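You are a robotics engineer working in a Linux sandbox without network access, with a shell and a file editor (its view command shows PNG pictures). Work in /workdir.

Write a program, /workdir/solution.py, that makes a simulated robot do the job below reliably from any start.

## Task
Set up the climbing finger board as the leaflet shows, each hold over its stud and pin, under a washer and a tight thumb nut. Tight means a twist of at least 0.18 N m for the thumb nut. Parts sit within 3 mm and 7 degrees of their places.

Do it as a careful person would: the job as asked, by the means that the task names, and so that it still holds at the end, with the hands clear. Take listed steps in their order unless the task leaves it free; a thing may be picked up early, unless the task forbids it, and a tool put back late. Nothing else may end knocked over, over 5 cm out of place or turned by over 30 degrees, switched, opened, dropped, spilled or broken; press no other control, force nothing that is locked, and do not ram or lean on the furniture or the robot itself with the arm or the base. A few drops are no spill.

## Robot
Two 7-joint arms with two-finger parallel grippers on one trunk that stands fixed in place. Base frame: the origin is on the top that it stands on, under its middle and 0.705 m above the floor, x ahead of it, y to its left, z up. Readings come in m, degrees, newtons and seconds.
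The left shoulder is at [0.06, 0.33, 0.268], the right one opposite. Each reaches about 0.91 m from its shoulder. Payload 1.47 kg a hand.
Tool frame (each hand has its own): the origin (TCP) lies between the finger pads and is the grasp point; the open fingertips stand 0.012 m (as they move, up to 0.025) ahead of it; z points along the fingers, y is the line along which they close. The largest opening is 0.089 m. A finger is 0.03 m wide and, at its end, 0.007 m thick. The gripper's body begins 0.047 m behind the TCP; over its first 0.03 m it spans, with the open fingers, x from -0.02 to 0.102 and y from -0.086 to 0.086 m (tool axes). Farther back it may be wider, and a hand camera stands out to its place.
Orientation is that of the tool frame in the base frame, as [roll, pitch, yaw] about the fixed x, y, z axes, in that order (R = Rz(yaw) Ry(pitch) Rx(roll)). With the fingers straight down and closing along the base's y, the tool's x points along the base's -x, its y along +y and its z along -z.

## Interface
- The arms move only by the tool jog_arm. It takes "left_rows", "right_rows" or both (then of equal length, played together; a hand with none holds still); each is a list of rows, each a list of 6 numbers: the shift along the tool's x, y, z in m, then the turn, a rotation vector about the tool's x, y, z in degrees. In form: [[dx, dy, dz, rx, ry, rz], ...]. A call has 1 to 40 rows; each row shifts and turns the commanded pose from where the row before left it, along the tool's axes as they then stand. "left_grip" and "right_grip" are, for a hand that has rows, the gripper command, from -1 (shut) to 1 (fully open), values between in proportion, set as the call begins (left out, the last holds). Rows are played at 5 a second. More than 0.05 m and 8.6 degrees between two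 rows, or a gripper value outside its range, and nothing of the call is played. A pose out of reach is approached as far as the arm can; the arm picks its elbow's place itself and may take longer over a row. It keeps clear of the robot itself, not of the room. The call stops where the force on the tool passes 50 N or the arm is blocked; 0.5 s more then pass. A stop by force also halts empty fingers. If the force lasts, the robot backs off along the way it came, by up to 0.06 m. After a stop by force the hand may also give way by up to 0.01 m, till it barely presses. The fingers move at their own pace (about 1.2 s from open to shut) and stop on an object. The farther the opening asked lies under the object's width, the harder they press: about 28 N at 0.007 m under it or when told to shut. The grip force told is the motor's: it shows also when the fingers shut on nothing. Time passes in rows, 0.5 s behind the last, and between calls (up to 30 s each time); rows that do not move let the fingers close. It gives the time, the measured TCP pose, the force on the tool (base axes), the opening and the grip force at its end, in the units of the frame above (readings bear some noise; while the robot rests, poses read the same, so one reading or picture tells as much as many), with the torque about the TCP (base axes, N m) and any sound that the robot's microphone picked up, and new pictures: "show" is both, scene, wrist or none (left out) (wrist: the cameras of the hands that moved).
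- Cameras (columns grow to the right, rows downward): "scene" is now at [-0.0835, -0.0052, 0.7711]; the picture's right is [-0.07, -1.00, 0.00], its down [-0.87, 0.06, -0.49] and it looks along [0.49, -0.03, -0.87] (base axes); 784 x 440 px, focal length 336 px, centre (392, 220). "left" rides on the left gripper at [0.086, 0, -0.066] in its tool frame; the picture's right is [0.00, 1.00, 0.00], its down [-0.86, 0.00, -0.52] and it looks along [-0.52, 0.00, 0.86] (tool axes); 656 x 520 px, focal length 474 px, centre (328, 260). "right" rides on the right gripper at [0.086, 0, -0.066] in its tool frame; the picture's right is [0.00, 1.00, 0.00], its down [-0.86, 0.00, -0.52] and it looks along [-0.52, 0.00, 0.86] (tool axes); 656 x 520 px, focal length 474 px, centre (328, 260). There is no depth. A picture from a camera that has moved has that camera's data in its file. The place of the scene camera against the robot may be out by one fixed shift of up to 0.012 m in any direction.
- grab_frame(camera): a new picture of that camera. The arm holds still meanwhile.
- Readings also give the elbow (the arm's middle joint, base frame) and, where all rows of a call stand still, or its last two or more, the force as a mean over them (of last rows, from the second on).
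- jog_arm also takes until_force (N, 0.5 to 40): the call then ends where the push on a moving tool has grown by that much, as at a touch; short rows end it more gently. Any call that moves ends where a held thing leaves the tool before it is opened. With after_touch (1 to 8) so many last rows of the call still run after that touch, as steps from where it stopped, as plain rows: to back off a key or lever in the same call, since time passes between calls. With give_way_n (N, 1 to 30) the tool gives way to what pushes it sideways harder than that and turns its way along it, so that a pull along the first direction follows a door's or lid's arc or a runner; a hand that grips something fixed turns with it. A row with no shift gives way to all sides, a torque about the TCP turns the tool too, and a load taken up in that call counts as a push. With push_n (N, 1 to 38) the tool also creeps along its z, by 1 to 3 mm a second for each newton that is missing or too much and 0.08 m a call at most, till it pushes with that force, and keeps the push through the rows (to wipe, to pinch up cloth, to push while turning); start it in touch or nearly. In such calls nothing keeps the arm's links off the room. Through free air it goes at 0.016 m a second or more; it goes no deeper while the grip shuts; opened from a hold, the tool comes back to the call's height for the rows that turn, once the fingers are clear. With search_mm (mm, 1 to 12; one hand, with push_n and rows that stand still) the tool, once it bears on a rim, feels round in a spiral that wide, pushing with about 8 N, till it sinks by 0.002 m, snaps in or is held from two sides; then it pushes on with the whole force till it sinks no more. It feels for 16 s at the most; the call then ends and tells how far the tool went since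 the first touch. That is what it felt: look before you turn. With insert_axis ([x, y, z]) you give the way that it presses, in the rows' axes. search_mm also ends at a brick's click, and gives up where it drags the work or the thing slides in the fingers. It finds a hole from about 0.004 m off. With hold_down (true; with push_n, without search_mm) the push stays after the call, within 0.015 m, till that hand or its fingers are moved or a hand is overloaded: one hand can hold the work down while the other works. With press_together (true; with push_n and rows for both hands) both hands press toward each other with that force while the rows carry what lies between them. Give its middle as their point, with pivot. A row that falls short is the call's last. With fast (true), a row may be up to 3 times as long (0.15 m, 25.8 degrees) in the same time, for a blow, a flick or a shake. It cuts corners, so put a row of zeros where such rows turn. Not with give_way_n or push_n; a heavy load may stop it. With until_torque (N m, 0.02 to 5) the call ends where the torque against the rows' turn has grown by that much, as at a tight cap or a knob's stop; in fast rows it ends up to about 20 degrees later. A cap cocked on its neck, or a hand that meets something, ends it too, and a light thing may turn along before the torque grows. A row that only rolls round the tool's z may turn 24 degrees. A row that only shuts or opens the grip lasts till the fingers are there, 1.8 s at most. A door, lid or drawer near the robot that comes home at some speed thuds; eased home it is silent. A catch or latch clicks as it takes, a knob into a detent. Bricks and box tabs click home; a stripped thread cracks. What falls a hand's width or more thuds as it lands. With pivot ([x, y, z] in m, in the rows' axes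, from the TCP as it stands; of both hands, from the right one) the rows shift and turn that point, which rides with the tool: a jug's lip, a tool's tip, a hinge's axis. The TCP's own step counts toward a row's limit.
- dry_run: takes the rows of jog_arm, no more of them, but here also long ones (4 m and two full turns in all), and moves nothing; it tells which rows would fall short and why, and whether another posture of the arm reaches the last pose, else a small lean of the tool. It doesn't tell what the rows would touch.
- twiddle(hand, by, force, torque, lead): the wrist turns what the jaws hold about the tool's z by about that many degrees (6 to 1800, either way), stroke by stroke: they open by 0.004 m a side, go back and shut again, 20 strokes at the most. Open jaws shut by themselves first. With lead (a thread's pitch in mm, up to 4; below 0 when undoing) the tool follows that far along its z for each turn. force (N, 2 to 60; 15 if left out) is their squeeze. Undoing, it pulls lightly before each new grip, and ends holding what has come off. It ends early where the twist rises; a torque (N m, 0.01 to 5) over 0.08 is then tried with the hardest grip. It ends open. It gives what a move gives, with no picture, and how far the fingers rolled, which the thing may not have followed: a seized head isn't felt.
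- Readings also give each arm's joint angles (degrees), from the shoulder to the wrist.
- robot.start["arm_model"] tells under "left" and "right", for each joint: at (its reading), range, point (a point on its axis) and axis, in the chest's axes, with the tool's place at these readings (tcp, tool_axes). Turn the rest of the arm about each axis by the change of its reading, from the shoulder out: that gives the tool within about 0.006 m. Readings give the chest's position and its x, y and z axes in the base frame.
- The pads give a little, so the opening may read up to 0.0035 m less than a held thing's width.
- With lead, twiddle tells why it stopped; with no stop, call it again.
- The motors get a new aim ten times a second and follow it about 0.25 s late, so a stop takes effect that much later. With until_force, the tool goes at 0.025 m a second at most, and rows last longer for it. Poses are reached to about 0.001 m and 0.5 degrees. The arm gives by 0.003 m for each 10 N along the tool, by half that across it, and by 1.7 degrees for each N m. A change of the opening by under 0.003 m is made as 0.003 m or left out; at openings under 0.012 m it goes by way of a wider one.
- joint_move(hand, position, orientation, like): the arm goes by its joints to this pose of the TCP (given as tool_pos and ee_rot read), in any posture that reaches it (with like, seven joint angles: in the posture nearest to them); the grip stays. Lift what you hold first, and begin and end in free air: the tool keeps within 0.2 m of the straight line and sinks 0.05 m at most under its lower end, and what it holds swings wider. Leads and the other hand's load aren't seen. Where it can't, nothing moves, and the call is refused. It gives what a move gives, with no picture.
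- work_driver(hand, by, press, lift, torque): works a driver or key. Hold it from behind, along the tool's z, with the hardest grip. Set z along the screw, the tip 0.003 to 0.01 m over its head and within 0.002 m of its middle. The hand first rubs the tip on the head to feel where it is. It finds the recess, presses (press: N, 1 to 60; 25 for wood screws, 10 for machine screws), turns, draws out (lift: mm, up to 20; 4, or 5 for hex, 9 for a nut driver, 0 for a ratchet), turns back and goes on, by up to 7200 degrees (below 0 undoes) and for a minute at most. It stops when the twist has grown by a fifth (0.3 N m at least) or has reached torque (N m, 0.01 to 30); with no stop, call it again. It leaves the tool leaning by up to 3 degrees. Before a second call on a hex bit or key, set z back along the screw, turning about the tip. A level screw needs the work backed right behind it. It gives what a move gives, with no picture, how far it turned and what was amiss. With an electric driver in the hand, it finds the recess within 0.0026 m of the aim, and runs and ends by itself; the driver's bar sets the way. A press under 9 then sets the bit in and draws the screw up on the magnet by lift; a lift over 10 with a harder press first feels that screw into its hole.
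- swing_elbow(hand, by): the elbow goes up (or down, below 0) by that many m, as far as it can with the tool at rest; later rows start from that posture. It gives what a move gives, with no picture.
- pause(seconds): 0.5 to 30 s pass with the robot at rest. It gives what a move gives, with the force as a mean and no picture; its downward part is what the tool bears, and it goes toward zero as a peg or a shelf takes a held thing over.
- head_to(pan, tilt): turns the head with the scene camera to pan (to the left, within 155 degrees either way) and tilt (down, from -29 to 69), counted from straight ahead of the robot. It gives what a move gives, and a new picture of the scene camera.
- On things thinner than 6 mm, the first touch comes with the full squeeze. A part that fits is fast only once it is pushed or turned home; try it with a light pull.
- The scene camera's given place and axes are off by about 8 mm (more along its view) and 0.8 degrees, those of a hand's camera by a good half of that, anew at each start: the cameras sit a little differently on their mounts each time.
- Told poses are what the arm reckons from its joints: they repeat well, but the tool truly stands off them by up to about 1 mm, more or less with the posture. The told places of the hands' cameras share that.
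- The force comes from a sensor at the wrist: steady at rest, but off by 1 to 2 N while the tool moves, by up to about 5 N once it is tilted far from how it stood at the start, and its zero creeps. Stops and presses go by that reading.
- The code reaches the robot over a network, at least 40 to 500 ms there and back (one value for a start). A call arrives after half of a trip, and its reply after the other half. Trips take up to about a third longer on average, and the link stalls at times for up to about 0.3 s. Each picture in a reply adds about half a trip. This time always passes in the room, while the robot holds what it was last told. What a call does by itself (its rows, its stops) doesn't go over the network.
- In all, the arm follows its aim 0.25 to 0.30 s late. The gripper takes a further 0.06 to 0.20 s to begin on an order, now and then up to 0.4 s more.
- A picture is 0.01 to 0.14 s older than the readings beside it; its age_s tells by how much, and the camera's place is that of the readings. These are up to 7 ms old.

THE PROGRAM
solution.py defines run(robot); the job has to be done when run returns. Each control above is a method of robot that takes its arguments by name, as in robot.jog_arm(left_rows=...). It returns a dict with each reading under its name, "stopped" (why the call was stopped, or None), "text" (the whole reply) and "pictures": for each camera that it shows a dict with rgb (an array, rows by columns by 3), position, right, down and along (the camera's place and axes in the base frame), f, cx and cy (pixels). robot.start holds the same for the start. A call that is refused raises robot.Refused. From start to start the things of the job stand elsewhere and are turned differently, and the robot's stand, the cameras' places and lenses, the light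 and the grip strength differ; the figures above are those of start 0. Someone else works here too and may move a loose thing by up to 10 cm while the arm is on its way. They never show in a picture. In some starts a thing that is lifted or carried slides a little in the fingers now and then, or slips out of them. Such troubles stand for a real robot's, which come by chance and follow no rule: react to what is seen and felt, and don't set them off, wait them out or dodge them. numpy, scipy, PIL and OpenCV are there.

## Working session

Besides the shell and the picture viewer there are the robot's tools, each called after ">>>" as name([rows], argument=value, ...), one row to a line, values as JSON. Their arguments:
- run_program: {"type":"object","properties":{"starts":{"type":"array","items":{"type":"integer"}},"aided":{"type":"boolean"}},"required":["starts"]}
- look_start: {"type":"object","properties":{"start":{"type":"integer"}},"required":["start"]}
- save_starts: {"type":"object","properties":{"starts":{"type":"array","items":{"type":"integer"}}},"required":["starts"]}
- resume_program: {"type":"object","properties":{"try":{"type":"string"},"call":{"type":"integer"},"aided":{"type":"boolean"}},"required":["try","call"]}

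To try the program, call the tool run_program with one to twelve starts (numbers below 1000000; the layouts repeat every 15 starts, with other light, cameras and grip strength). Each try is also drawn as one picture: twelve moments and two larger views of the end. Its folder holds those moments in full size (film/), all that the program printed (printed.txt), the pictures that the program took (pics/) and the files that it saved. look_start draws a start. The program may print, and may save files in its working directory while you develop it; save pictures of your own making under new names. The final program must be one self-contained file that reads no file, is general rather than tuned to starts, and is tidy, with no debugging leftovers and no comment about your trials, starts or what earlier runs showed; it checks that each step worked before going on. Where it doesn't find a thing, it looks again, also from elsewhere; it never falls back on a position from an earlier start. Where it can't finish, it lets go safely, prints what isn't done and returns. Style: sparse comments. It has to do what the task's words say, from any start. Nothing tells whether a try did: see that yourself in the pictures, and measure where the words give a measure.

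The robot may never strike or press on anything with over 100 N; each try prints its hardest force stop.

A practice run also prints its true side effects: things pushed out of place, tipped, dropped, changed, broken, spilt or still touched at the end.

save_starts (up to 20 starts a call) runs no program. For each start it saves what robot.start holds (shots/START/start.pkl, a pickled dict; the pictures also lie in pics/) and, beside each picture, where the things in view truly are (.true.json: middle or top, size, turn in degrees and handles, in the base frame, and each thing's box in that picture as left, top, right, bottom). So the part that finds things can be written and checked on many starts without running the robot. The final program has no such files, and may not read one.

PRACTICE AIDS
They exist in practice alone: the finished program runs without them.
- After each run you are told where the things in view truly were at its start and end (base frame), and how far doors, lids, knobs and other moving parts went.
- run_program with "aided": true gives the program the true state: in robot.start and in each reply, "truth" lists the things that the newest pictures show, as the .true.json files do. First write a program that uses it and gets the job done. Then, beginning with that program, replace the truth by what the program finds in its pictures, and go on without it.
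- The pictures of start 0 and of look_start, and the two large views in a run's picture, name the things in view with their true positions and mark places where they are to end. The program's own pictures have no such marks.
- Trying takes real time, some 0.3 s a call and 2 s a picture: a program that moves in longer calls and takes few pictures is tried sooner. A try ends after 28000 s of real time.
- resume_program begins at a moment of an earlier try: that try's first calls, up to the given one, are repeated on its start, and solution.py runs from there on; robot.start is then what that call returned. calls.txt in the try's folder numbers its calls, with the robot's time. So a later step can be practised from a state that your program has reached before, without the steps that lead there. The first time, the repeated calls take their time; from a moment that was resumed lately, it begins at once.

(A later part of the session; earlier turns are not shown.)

View /workdir/v/a.png

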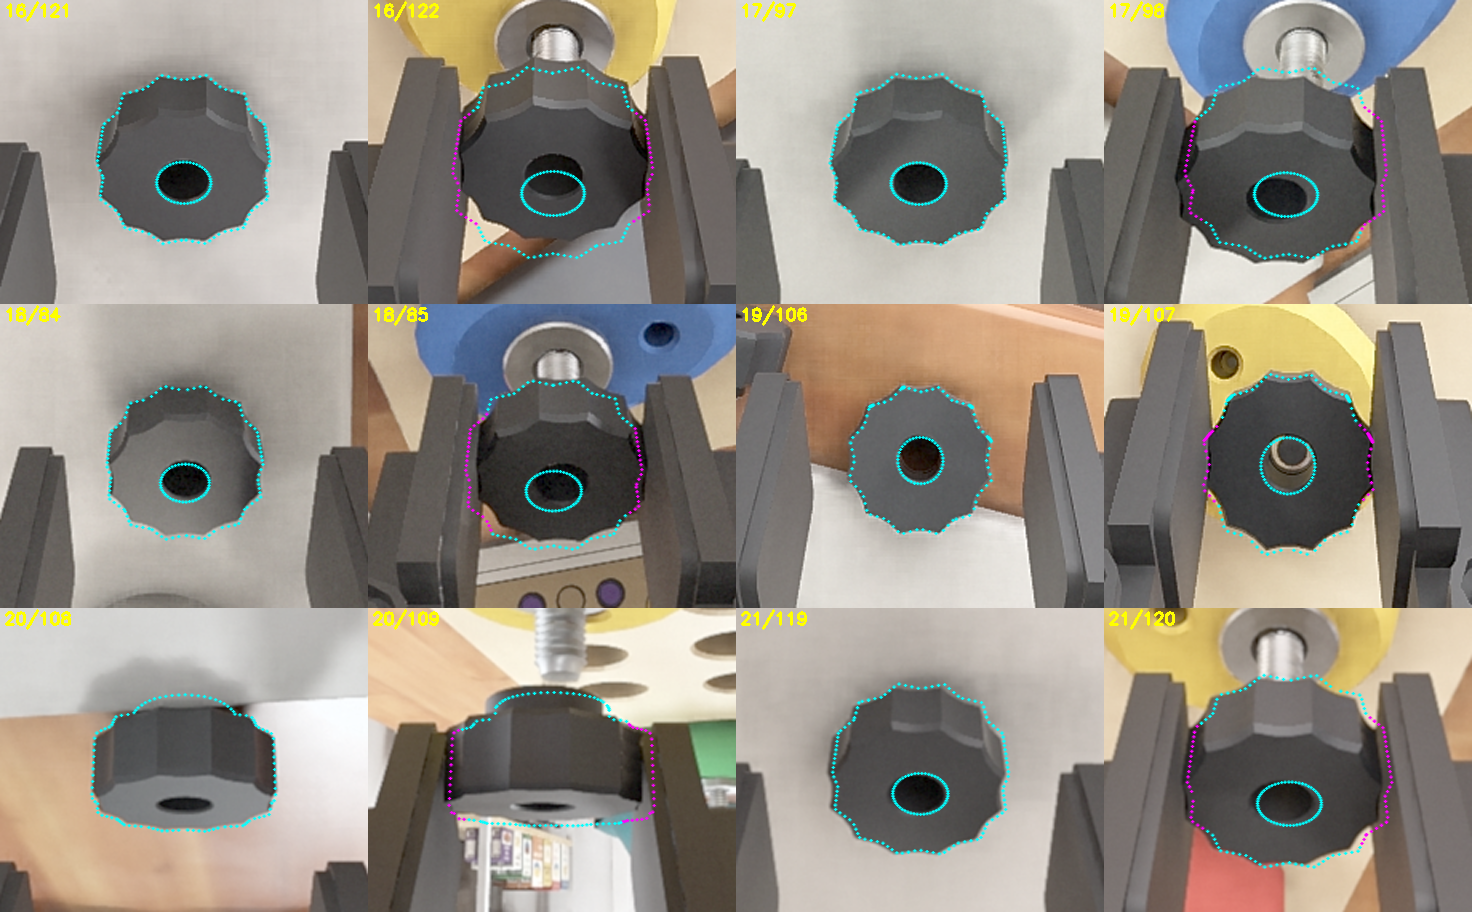

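```bash
cd /workdir && wc -l src/*.py && cat src/a_geom.py src/b_kin.py src/c_shapes.py
```

```text
   121 src/a_geom.py
   113 src/b_kin.py
   129 src/c_shapes.py
   142 src/d_view.py
    92 src/e0_fit.py
   225 src/e1_find.py
   141 src/f_room.py
   298 src/g_arm.py
   230 src/h_survey.py
   243 src/i_plan.py
   334 src/j_job.py
  2068 total
"""Sets up the climbing finger board as its leaflet shows."""
from dataclasses import dataclass, field
from functools import lru_cache

import cv2
import numpy as np
from scipy import ndimage
from scipy.spatial import ConvexHull, cKDTree
from scipy.spatial.transform import Rotation

MM = 0.001
UP = np.array([0.0, 0.0, 1.0])


class Trouble(Exception):
    """A step went wrong in a way that a fresh attempt may mend."""


class Refusal(Trouble):
    """The robot did not take a call."""


class Lost(Trouble):
    """A part cannot be found or reached."""


# ---------------------------------------------------------------- geometry

def turn(axis, degrees):
    """Rotation about a coordinate axis; takes arrays of angles."""
    a = np.radians(degrees)
    i, j = (axis + 1) % 3, (axis + 2) % 3
    R = np.zeros(np.shape(a) + (3, 3))
    R[..., axis, axis] = 1
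    R[..., i, i] = R[..., j, j] = np.cos(a)
    R[..., j, i] = np.sin(a)
    R[..., i, j] = -np.sin(a)
    return R


def pose(R=None, p=(0, 0, 0)):
    T = np.eye(4)
    if R is not None:
        T[:3, :3] = R
    T[:3, 3] = p
    return T


def flat_pose(x, y, z, yaw=0.0):
    return pose(turn(2, yaw), (x, y, z))


def inv(T):
    return pose(T[:3, :3].T, -T[:3, :3].T @ T[:3, 3])


def apply(T, points):
    return np.asarray(points) @ T[:3, :3].T + T[:3, 3]


def shifted(T, by):
    return pose(T[:3, :3], T[:3, 3] + by)


def nudged(T, x):
    """T shifted by x[:3] and turned about its origin by the rotation vector x[3:], in its parent's axes."""
    return pose(cv2.Rodrigues(np.asarray(x[3:6], float))[0] @ T[:3, :3], T[:3, 3] + x[:3])


def rotvec(R):
    return Rotation.from_matrix(R).as_rotvec()


def unit(v):
    return v / np.maximum(np.linalg.norm(v, axis=-1, keepdims=True), 1e-12)


def angle_between(a, b):
    return np.degrees(np.arccos(np.clip(unit(a) @ unit(b), -1, 1)))


def turn_between(A, B):
    return np.degrees(np.arccos(np.clip((np.sum(A[:3, :3] * B[:3, :3]) - 1) / 2, -1, 1)))


def distance(A, B):
    return np.linalg.norm(A[:3, 3] - B[:3, 3])


def heading(v):
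    return np.degrees(np.arctan2(v[1], v[0]))


def wrapped(degrees):
    return (degrees + 180) % 360 - 180


def swing(a, b):
    """The least rotation that takes direction a to direction b."""
    axis = np.cross(a, b) + (1e-12, 0, 0)
    return cv2.Rodrigues(axis / np.linalg.norm(axis) * np.radians(angle_between(a, b)))[0]


def hand_down(yaw, lean=0.0):
    """Tool axes with the camera's side heading yaw; a positive lean swings the fingers toward that side."""
    return turn(2, yaw) @ turn(0, 180) @ turn(1, lean)


def circle(radius, count, centre=(0, 0, 0)):
    a = (np.arange(count) + 0.5) * 2 * np.pi / count
    return np.c_[radius * np.cos(a), radius * np.sin(a), 0 * a] + centre


def rigid_fit(model, seen):
    """Flat pose that lays the model's points on the seen ones, and each point's miss."""
    a, b = model[:, 0] + 1j * model[:, 1], seen[:, 0] + 1j * seen[:, 1]
    spin = np.exp(1j * np.angle(np.vdot(a - a.mean(), b - b.mean())))
    shift = b.mean() - spin * a.mean()
    return flat_pose(shift.real, shift.imag, 0, np.degrees(np.angle(spin))), np.abs(spin * a + shift - b)


# ---------------------------------------------------------------- the arms' build

LINKS = np.array([[0, 0, 0], [0, 0, 0], [0, 0, .293], [.0525, 0, 0], [-.0775, 0, .3425], [0, 0, 0], [-.076, 0, .097]])
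FLANGE_TO_TCP = 0.1497
FULL_OPENING = 0.089

# Joint frame, two ends and radius of the capsules that cover the left arm; the right one mirrors it.
CAPSULES = [
    (1, (0, 0, 0), (0, -.06, 0), .05), (1, (0, -.08, .07), (0, -.075, .10), .068),
    (1, (0, -.045, .10), (0, -.03, .10), .06), (1, (0, 0, .10), (0, 0, .2), .051),
    (2, (0, 0, -.09), (.04, -.035, 0), .052), (3, (0, -.025, 0), (0, .085, 0), .047),
    (3, (0, .085, 0), (-.0775, .075, .085), .047), (3, (-.0775, .075, .085), (-.0775, 0, .09), .049),
    (3, (-.0775, 0, .09), (-.0775, 0, .2), .048), (4, (0, 0, -.14), (0, -.06, 0), .043),
    (5, (0, -.06, 0), (0, .03, 0), .043), (5, (0, .02, 0), (-.076, 0, -.01), .043),
    (5, (-.076, 0, -.02), (-.076, 0, .08), .043),
    (7, (0, 0, -.14), (0, 0, -.085), .042), (7, (.04, 0, -.115), (.09, 0, -.072), .022),
    (7, (-.045, 0, -.12), (-.045, 0, -.10), .025),
    (7, (0, -.062, -.058), (0, .062, -.058), .026), (7, (0, -.042, .002), (0, .042, .002), .023),
]


def beads(a, b, spacing=0.035):
    return np.linspace(a, b, int(np.linalg.norm(np.subtract(b, a)) / spacing) + 2)


def tip_reach(opening):
    """How far the fingertips stand ahead of the TCP; they swing on 55 mm links."""
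    return 0.055 * np.sqrt(1 - ((opening - 0.018) / 0.11) ** 2) - 0.030


class Kinematics:
    def __init__(self, hand, start):
        model = start["arm_model"][hand]
        self.sense = np.sign(model["axis"][0][2])
        self.shoulder = np.add(model["point"][0], start["chest position"])
        self.limits = np.array(model["range"], float)
        balls = [(k, c, r) for k, a, b, r in CAPSULES for c in beads(a, b)]
        self.link = np.array([b[0] for b in balls])
        self.centre = np.array([b[1] for b in balls]) * [1, -self.sense, 1]
        self.radius = np.array([b[2] for b in balls])

    def frames(self, q):
        """Origins and axes of the seven joint frames and the tool, for postures q of shape (n, 7)."""
        p, R = np.tile(self.shoulder, (len(q), 1)), np.tile(np.eye(3), (len(q), 1, 1))
        origins, axes = [], []
        for i in range(7):
            p = p + R @ LINKS[i]
            R = R @ (turn(1, q[:, i]) if i % 2 else turn(2, self.sense * q[:, i]))
            origins.append(p)
            axes.append(R)
        return np.stack(origins + [p + R[:, :, 2] * FLANGE_TO_TCP], 1), np.stack(axes + [R * [-1, -1, 1]], 1)

    def tool(self, q):
        p, R = self.frames(np.array([q], float))
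        return pose(R[0, 7], p[0, 7])

    def balls(self, q):
        p, R = self.frames(q)
        return p[:, self.link] + np.einsum("nkij,kj->nki", R[:, self.link], self.centre)

    def slack(self, q):
        """Degrees to the nearest joint limit, a stretched elbow counting as one."""
        return np.minimum(np.minimum(q - self.limits[:, 0], self.limits[:, 1] - q).min(-1), q[..., 3] - 28)

    def postures(self, T, wrist=np.arange(-171.0, 172, 3)):
        """All postures that reach T with the last joint at one of the given angles."""
        R6 = (T[:3, :3] * [-1, -1, 1]) @ turn(2, -self.sense * wrist)
        d = T[:3, 3] - T[:3, 2] * FLANGE_TO_TCP - R6 @ LINKS[6] - self.shoulder
        upper, fore = LINKS[2] + LINKS[3], LINKS[4]
        a, b = np.linalg.norm(upper), np.linalg.norm(fore)
        bend = ((d ** 2).sum(1) - a * a - b * b) / (2 * a * b)
        q4 = np.degrees(np.arccos(np.clip(bend, -1, 1))) + angle_between(upper, fore)
        R34 = turn(1, q4)
        w = unit(upper + R34 @ fore)
        t = np.cross([0, 1, 0], w)
        e, y6 = unit(d), R6[:, :, 1]
        along = (e * y6).sum(1)
        across = y6 - along[:, None] * e
        size = np.linalg.norm(across, axis=1) * (R34[:, :, 2] * t).sum(1)
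        c = -(R34[:, :, 2] * w).sum(1) * along / np.where(np.abs(size) < 1e-9, 1e-9, size)
        ok = (np.abs(bend) < 1) & (np.abs(c) < 1)
        found = []
        for side in (1, -1):
            s = side * np.sqrt(np.clip(1 - c * c, 0, 1))
            tw = c[:, None] * unit(across) + s[:, None] * np.cross(e, unit(across))
            R3 = np.stack([e, tw, np.cross(e, tw)], 2) @ np.stack([w, t, np.cross(w, t)], 1)
            M = (R3 @ R34).transpose(0, 2, 1) @ R6
            for flip in (1, -1):
                q = np.degrees(np.c_[
                    self.sense * np.arctan2(flip * R3[:, 1, 2], flip * R3[:, 0, 2]),
                    flip * np.arccos(np.clip(R3[:, 2, 2], -1, 1)),
                    self.sense * np.arctan2(flip * R3[:, 2, 1], -flip * R3[:, 2, 0]),
                    np.radians(q4),
                    self.sense * np.arctan2(-M[:, 0, 1], M[:, 1, 1]),
                    np.arctan2(-M[:, 2, 0], M[:, 2, 2]),
                    np.radians(wrist)])
                found.append(q[ok & (self.slack(q) > 0)])
        return np.vstack(found)

    def follow(self, q, T, steps=6):
        """Postures along the straight tool path to T with the least joint motion, from each of the postures q."""
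        q, path = np.array(q, float), []
        for k in range(steps + 1):
            p, R = self.frames(q)
            axes = np.stack([R[:, i, :, 1] if i % 2 else self.sense * R[:, i, :, 2] for i in range(7)], 1)
            J = np.concatenate([np.cross(axes, p[:, 7:] - p[:, :7]), axes], 2)
            miss = np.c_[T[:3, 3] - p[:, 7], rotvec(T[:3, :3] @ R[:, 7].transpose(0, 2, 1))]
            pull = np.linalg.solve(J.transpose(0, 2, 1) @ J + 1e-6 * np.eye(6), miss[:, :, None])
            q = q + np.degrees(J @ pull)[:, :, 0] / max(steps - k, 1)
            path.append(q)
        return np.stack(path, 1)


# ---------------------------------------------------------------- shapes (given in mm)

def lathe(profile, outline=circle(1, 36), at=(0, 0, 0)):
    """Vertices of an outline stacked at each (scale, height) of the profile."""
    return (np.vstack([outline * scale + UP * z for scale, z in profile]) + at) * MM


def block(x, y, z):
    return np.array([(a, b, c) for a in x for b in y for c in z]) * MM


def pebble(top, terms):
    """A hold's body from the scale of its flat top and the cosine terms of its outline's radius."""
    ring = circle(1, 48)
    radius = np.cos(np.outer(np.arctan2(ring[:, 1], ring[:, 0]), range(len(terms)))) @ terms
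    taper = [(1 - (1 - top) * share, z) for share, z in ((0, 3), (0, 8), (0.085, 12), (0.46, 18), (1, 22))]
    return lathe([(0.977, 0)] + taper, ring * radius[:, None])


@dataclass(eq=False)
class Shape:
    """Convex bodies with chamfered holes (x, y, radius, chamfer) through them, and smaller shapes fixed on them."""
    name: str
    colour: str
    bodies: list
    holes: list = field(default_factory=list)
    posts: list = field(default_factory=list)
    round: bool = False
    reversible: bool = False

    def __post_init__(self):
        self.points = np.vstack(self.bodies)
        self.height = self.points[:, 2].max()
        self.middle = (self.points.min(0) + self.points.max(0)) / 2
        self.size = np.linalg.norm(self.points - self.middle, axis=1).max()

    def half_turn(self, axis):
        return pose(turn(axis, 180), self.middle) @ pose(p=-self.middle)

    def outline(self, eye, spacing):
        """Points of the silhouette seen from the eye, with the normals of their tangent planes."""
        axes = swing(UP, self.middle - eye)

        def flat(points):
            seen = (points - eye) @ axes
            return (seen[:, :2] / seen[:, 2:] * 1000).astype(np.float32)

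        hulls = [body[cv2.convexHull(flat(body), returnPoints=False)[:, 0]] for body in self.bodies]
        found = []
        for hull in hulls:
            sides = np.roll(hull, -1, 0) - hull
            ends = np.cumsum(np.linalg.norm(sides, axis=1))
            along = np.arange(spacing / 2, ends[-1], spacing)
            k = np.searchsorted(ends, along)
            P = hull[k] + sides[k] - unit(sides[k]) * (ends[k] - along)[:, None]
            N = unit(np.cross(sides[k], P - eye))
            shown = np.ones(len(P), bool)
            for other in hulls:
                if other is not hull:
                    walls = np.cross(np.roll(other, -1, 0) - other, other - eye)
                    shown &= ((P - eye) @ walls.T).max(1) > 0
            found.append((P[shown], N[shown]))
        return found

    def rims(self, eye, spacing):
        """Like outline, for the visible rims of the holes."""
        face, inward = (self.height, -1) if eye[2] > self.height else (0.0, 1)
        found = []
        for x, y, radius, chamfer in np.array(self.holes) * MM:
            centre = np.array([x, y, face])
            if (eye[2] - face) * -inward < 0.3 * np.linalg.norm(eye - centre):
                continue
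            out = circle(1, int(max(2 * np.pi * radius / spacing, 16)))
            P = centre + out * radius + UP * inward * chamfer
            through = P + (eye - P) * (chamfer / np.abs(eye[2] - P[:, 2:]))
            behind = np.linalg.norm(through - centre, axis=1) > radius + chamfer
            P[behind] = centre + out[behind] * (radius + chamfer)
            N = unit(np.cross(np.cross(UP, out), P - eye))
            found.append((P, N * np.sign((N * out).sum(1))[:, None]))
        return found

    def edges(self, eye, spacing):
        """Groups of edge points with their normals and what lies inside them."""
        outline = self.outline(eye, spacing) if self.colour else []
        return ([(*edge, self.colour) for edge in outline] + [(*edge, "hole") for edge in self.rims(eye, spacing / 2)]
                + [edge for post in self.posts for edge in post.edges(eye, spacing)])


def post(profile, x, y, colour="post", holes=()):
    return Shape("post", colour, [lathe(profile, circle(1, 20), (x, y, 0))], list(holes))


BOARD_TOP, PIN_TOP, DOWEL_TOP, STUD_TOP = 26 * MM, 35.3 * MM, 38 * MM, 66 * MM
PEG_HOLES = [(x, y) for y in (-34, -80) for x in (-40, 0, 40)]
STUDS = [(-112, 50, 90), (112, 55, 180), (-112, -58, 0), (112, -50, -90)]    # with the heading of the pin
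DOWEL_ROWS = (78, 26)
PIN_OFFSET, DOWEL_OFFSET = 21, 28
BOARD = Shape("board", None, [block((-160, 160), (-110, 110), (0, 26))], [(x, y, 13, 1.5) for x, y in PEG_HOLES],
              [post([(4, 26), (4, 65), (3, 66)], x, y) for x, y, _ in STUDS]
              + [post([(2.5, 26), (2.5, 33.7), (1, 35.3)], *(x, y) + PIN_OFFSET * turn(2, a)[:2, 0])
                 for x, y, a in STUDS]
              + [post([(4, 26), (4, 37), (3, 38)], x, y) for y in DOWEL_ROWS for x in (-DOWEL_OFFSET, DOWEL_OFFSET)])

MAT = Shape("mat", "any", [block((-121, 121), (-168.5, 168.5), (0, 8.5))])
TRAY = Shape("tray", "any", MAT.bodies, posts=(
    [post([(18, 9), (18, 17)], x, 82, None, [(x, 82, 13, 0)]) for x in (-75, 0, 75)]
    + [post([(radius, 9), (radius, top)], x, -123, None)
       for x in (-87.5, -29.2, 29.2, 87.5) for radius, top in ((7.5, 16), (3.5, 24))]))
LEAFLET = Shape("leaflet", "any", [np.array([(x, y, z) for x in (-210, 210) for y, z in ((0, 5.5), (151, 265))]) * MM])

HOLD_FORMS = {
    "red": (0.72, (30.68, 4.9, 2.93, 3.4, 0.91, 0.42, 0.51)),
    "blue": (0.7, (30.02, 4.3, 7.19, 1.92, 1.5, 0.57, 0.38)),
    "yellow": (0.78, (29.15, 7.66, 2.65, 0.44, 0.3, -0.16, -0.12)),
    "green": (0.71, (29.19, 1.77, 8.95, 1.88, 2.21, 1.2, 0.76)),
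}
HOLDS = {colour: Shape(f"{colour} hold", colour, [pebble(*form)], [(0, 0, 4.5, 1), (PIN_OFFSET, 0, 3, 1)])
         for colour, form in HOLD_FORMS.items()}
RUNGS = {colour: Shape(f"{colour} rung", colour, [block((-46, 46), (-12, 12), (0, height))],
                       [(-DOWEL_OFFSET, 0, 4.5, 1), (DOWEL_OFFSET, 0, 4.5, 1)], reversible=True)
         for colour, height in (("dark", 20), ("pale", 14))}
WASHER = Shape("washer", "any", [lathe([(10.6, 0), (11, 0.4), (11, 3.6), (10.6, 4)])], [(0, 0, 5.2, 0)],
               round=True, reversible=True)
NUT = Shape("thumb nut", "black",
            [lathe([(14.2, 4.5), (14.7, 5), (14.7, 15.5), (14.4, 16)], circle(1, 6) @ turn(2, a)) for a in (0, 30)]
            + [lathe([(8, 0), (8.5, 0.5), (8.5, 5)])], [(0, 0, 4.5, 0)], round=True)
PEG = Shape("peg", "purple", [lathe([(11, 0), (12.5, 1.5), (12.5, 68.5), (11, 70)])], round=True, reversible=True)
```

```bash
cd /workdir && cat src/d_view.py src/e0_fit.py
```

```text
# ---------------------------------------------------------------- pictures

CAMERA_TILT = 31.14
MOUNT = pose(turn(1, -CAMERA_TILT) @ turn(2, 90), (0.0863, 0, -0.0663))

# Middle and half width of the hue in degrees, then the range of the saturation.
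COLOURS = {"red": (1, 11, 0.38, 1.2), "yellow": (49, 11, 0.45, 1.2), "green": (130, 32, 0.3, 1.2),
           "blue": (216, 18, 0.4, 1.2), "purple": (267, 22, 0.25, 1.2), "dark": (17, 14, 0.22, 0.55)}
VIVID = set(COLOURS) - {"dark"}


def ramp(x, low, high):
    return np.clip((x - low) / (high - low), 0, 1)


def finger_bodies(opening):
    """The two fingers as convex pieces in the tool's frame."""
    tip, pad = tip_reach(opening) / MM, opening / 2 / MM
    pieces = [block((-16, 16), (pad, pad + 6), (tip - 38, tip)),
              block((-8, 8), (pad, pad + 12), (tip - 38, tip - 10)),
              np.vstack([block((-16, 16), (pad + 4, pad + 18), (tip - 38,)), block((-16, 16), (12, 28), (-75,))]),
              np.vstack([block((-9, 9), (pad + 4, pad + 18), (tip - 38,)),
                         block((-9, 9), (pad + 20, pad + 34), (tip - 61,))])]
    return pieces + [piece * [1, -1, 1] for piece in pieces]


class View:
    """One picture of a hand camera."""

    def __init__(self, picture, arm):
        self.rgb = np.ascontiguousarray(picture["rgb"][:, :, :3])
        self.f, self.centre = picture["f"], np.array([picture["cx"], picture["cy"]]) - 0.5
        axes = Rotation.from_matrix(np.c_[picture["right"], picture["down"], picture["along"]]).as_matrix()
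        self.tool = pose(axes, picture["position"]) @ inv(MOUNT)
        self.arm, self.opening = arm, arm.opening
        self.smooth = cv2.GaussianBlur(self.rgb.astype(np.float32), (0, 0), 0.7)
        self.maps = {}
        self.covered = None

    @property
    def camera(self):
        return self.tool @ self.arm.mount

    @property
    def eye(self):
        return self.camera[:3, 3]

    def project(self, points):
        p = apply(inv(self.camera), points)
        return self.centre + self.f * p[..., :2] / np.maximum(p[..., 2:], 0.005)

    def rays(self, pixels):
        flat = (np.asarray(pixels, float) - self.centre) / self.f
        return unit(np.concatenate([flat, np.ones_like(flat[..., :1])], -1) @ self.camera[:3, :3].T)

    def drop(self, pixels, z):
        """Where the pixels' rays meet the level z."""
        rays = self.rays(pixels)
        return self.eye + rays * (z - self.eye[2]) / np.minimum(rays[..., 2:], -0.05)

    def scale(self, point):
        """Pixels to the metre at a point."""
        return self.f / max(apply(inv(self.camera), point)[2], 0.03)

    def paint(self, bodies, T, grow=0):
        mask = np.zeros(self.rgb.shape[:2], np.uint8)
        for body in bodies:
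            pixels = np.clip(self.project(apply(T, body)), -3000, 3000)
            cv2.fillConvexPoly(mask, cv2.convexHull(np.round(pixels * 8).astype(np.int32)), 1, shift=3)
        return cv2.dilate(mask, np.ones((2 * grow + 1,) * 2, np.uint8)) > 0

    def cover(self, bodies=(), T=np.eye(4), grow=3):
        """Leaves out what the fingers and the given bodies hide."""
        if self.covered is None:
            self.covered = self.paint(finger_bodies(self.opening), self.tool, 6 if self.arm.calibrated else 45)
        if len(bodies):
            self.covered = self.covered | self.paint(bodies, T, grow)
        return self.covered

    def sample(self, image, pixels):
        grid = np.asarray(pixels, np.float32).reshape(len(pixels), -1, 2)
        values = cv2.remap(image, grid[..., 0], grid[..., 1], cv2.INTER_LINEAR, borderMode=cv2.BORDER_REPLICATE)
        return values.reshape(np.shape(pixels)[:-1] + image.shape[2:])

    def flattened(self, plane, low, high, step=MM):
        """The picture laid on the x-y plane of a frame between two corners, and which pixels of it were seen."""
        x, y = np.meshgrid(np.arange(low[0], high[0], step), np.arange(low[1], high[1], step))
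        pixels = self.project(apply(plane, np.stack([x, y, 0 * x], -1)))
        return self.sample(self.smooth, pixels), self.shows(pixels)

    def shows(self, pixels, border=3):
        h, w = self.rgb.shape[:2]
        x, y = np.moveaxis(np.round(np.clip(pixels, -1, 9999)).astype(int), -1, 0)
        inside = (x >= border) & (x < w - border) & (y >= border) & (y < h - border)
        return inside & ~self.cover()[np.clip(y, 0, h - 1), np.clip(x, 0, w - 1)]

    def sees(self, points, border=3):
        """Which points are in the picture and not behind the board."""
        seen = self.shows(self.project(points), border)
        if self.arm.board is not None:
            p, eye = (apply(inv(self.arm.board), each) for each in (points, self.eye))
            crossing = p + (eye - p) * (BOARD_TOP - p[..., 2:]) / (eye[2] - p[..., 2:])
            over = (np.abs(crossing[..., :2]) < BOARD.points[:, :2].max(0) + MM).all(-1)
            seen = seen & ~(over & (p[..., 2] < BOARD_TOP - 3 * MM))
        return seen

    def likeness(self, colour):
        """From 0 to 1, how much each pixel has that colour."""
        if colour not in self.maps:
            hue, saturation, value = cv2.split(cv2.cvtColor(self.smooth / 255, cv2.COLOR_RGB2HSV))
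            bright = np.percentile(value[::4, ::4], 70)
            if colour in COLOURS:
                middle, half, low, high = COLOURS[colour]
                like = (ramp(np.abs(wrapped(hue - middle)), half + 3, half - 3) * ramp(value, 0.04, 0.08)
                        * ramp(saturation, low - 0.06, low + 0.06) * ramp(saturation, high + 0.06, high - 0.06))
            elif colour == "black":
                like = ramp(value / bright, 0.58, 0.4) * ramp((saturation - 0.25) * value, 0.04, 0.01)
            else:
                like = ramp(value / bright, 0.6, 1.0) * ramp(saturation, 0.3, 0.15)
            self.maps[colour] = like.astype(np.float32)
        return self.maps[colour]

    def find_edges(self, pixels, normals, reach, inside):
        """Offset along each normal to the likeliest edge, and how distinct that edge is."""
        steps = np.arange(-reach - 2, reach + 2.1, 0.5)
        lines = pixels[:, None] + normals[:, None] * steps[:, None]
        colours = self.sample(self.smooth, lines)
        slope = colours[:, 2:] - colours[:, :-2]
        light = ndimage.maximum_filter1d(colours.mean(2), 9, axis=1)[:, 1:-1] + 25
        rise = np.maximum(slope.mean(2), 0) if inside in ("hole", "post") else np.sqrt((slope ** 2).mean(2))
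        peak = (rise[:, 1:-1] >= rise[:, :-2]) & (rise[:, 1:-1] > rise[:, 2:])
        distinct = (rise / light)[:, 2:-2] * peak[:, 1:-1]
        if inside not in ("hole", "post", "any"):
            like = self.sample(self.likeness(inside), lines)
            distinct = distinct * (0.05 + 0.95 * like[:, :-6] * (1 - 0.85 * like[:, 6:]))
        offsets = steps[3:-3]
        k = (np.sqrt(np.minimum(distinct, 0.3)) / (1 + (offsets / reach) ** 2)).argmax(1)
        i = np.arange(len(k))
        a, b, c = rise[i, k + 1], rise[i, k + 2], rise[i, k + 3]
        return offsets[k] + 0.25 * (a - c) / np.minimum(a - 2 * b + c, -1e-6), ramp(distinct[i, k], 0.012, 0.04)


# ---------------------------------------------------------------- fitting shapes to pictures

LOOSE = (20, 20, 20, 40, 40, 40)    # doubts about a pose: shifts in mm, then turns in degrees


@dataclass(eq=False)
class Fit:
    shape: Shape
    pose: np.ndarray
    score: float    # the share of the edges in view that were found where they belong
    seen: float    # the share of the edges that were in view
    holes: float    # the score of the holes' rims alone

    @property
    def merit(self):
        return self.score + 0.5 * self.holes

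    @property
    def convincing(self):
        return self.score > 0.55 and (self.shape.round or self.holes > 0.45)


def doubt_weights(doubts):
    return 1 / np.r_[np.array(doubts[:3]) * MM, np.radians(doubts[3:])]


def match_edges(shape, T, view, reach):
    """For each edge point in view: its place, the change of its pixel offset per metre, that offset, its weight,
    whether it is of a hole, and whether the part's colour ends near it."""
    camera = view.camera
    spacing = max(3, reach / 2) / view.scale(apply(T, shape.middle))
    groups = shape.edges(apply(inv(T), view.eye), spacing)
    found, total = [np.zeros((0, 10))], sum(len(group[0]) for group in groups)
    for inside in {group[2] for group in groups}:
        P = apply(T, np.vstack([group[0] for group in groups if group[2] == inside]))
        N = np.vstack([group[1] for group in groups if group[2] == inside]) @ T[:3, :3].T
        pixels, depth = view.project(P), (P - view.eye) @ camera[:3, 2]
        shown = view.sees(P) & (depth > 0.03)
        if shown.any():
            P, N, pixels, across = P[shown], N[shown], pixels[shown], N[shown] @ camera[:3, :2]
            offset, weight = view.find_edges(pixels, unit(across), reach, inside)
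            ends = np.zeros(len(P))
            if inside in VIVID:
                within, beyond = (view.sample(view.likeness(inside), pixels + unit(across) * k) for k in (-5, 2))
                ends = within * (1 - beyond)
            gain = N * (view.f / depth[shown] / np.linalg.norm(across, axis=1))[:, None]
            found.append(np.c_[P, gain, offset, weight, np.full(len(P), inside == "hole"), ends])
    return np.vstack(found), total


def fit(shape, T, views, doubts=LOOSE, axes=np.eye(3), reaches=(10, 6, 4, 2.5, 2), calibrate=False):
    """Lays a shape's edges on those of the pictures. Each picture may be a little off its told place.

    With calibrate, the mount of the camera that took them is found as well.
    """
    first, arm = T, views[0].arm
    count = 14 + 3 * len(views)    # pose, mount, bloom of outlines and of holes, shifts of the pictures
    prior = np.diag(np.r_[doubt_weights(doubts), doubt_weights((5, 5, 5, 0.6, 0.6, 0.6)) * (1 if calibrate else 1e4),
                          1 / 0.25, 1 / 0.25, np.full(count - 14, 1 / (0.3 * MM if len(views) > 1 else 1e-6))])
    prior[:6, :6] = prior[:6, :6] @ np.kron(np.eye(2), axes.T)
    for reach in reaches:
        centre = apply(T, shape.middle)
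        J, matches, total = [], [], 0
        for k, view in enumerate(views):
            found, size = match_edges(shape, T, view, reach)
            P, gain = found[:, :3], found[:, 3:6]
            rows = np.zeros((len(found), count))
            rows[:, :6] = np.c_[gain, np.cross(P - centre, gain)]
            rows[:, 6:12] = -np.c_[gain @ view.tool[:3, :3], np.cross(P - view.eye, gain) @ view.tool[:3, :3]]
            rows[:, 12:14] = np.c_[1 - found[:, 8], found[:, 8]]
            rows[:, 14 + 3 * k:17 + 3 * k] = gain
            J.append(rows)
            matches.append(found)
            total += size if len(found) else 0
        J, (offset, weight, hole, ends) = np.vstack(J), np.vstack(matches)[:, 6:].T
        if len(J) < 12:
            return Fit(shape, T, 0.0, 0.0, 0.0)
        astray = np.r_[centre - apply(first, shape.middle), rotvec(T[:3, :3] @ first[:3, :3].T),
                       arm.mount[:3, 3] - MOUNT[:3, 3], rotvec(arm.mount[:3, :3] @ MOUNT[:3, :3].T),
                       np.zeros(count - 12)]
        astray[6:12] *= calibrate
        x, stiffness = np.zeros(count), prior.T @ prior
        for width in np.array([4, 2, 1, 1]) * max(reach / 4, 0.6):
            w = weight / (1 + ((offset - J @ x) / width) ** 2) ** 2 / max(reach / 2, 1) ** 2
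            x = np.linalg.solve(J.T @ (J * w[:, None]) + stiffness, J.T @ (w * offset) - stiffness @ astray)
        T = nudged(T @ pose(p=shape.middle), x[:6]) @ pose(p=-shape.middle)
        if calibrate:
            arm.mount = nudged(arm.mount, x[6:12])
    good = np.maximum(weight * ramp(np.abs(offset - J @ x), 1.4, 0.7), 0.6 * ends)
    return Fit(shape, T, good.mean(), len(good) / total, (good @ hole + 4 * good.mean()) / (hole.sum() + 4))
```

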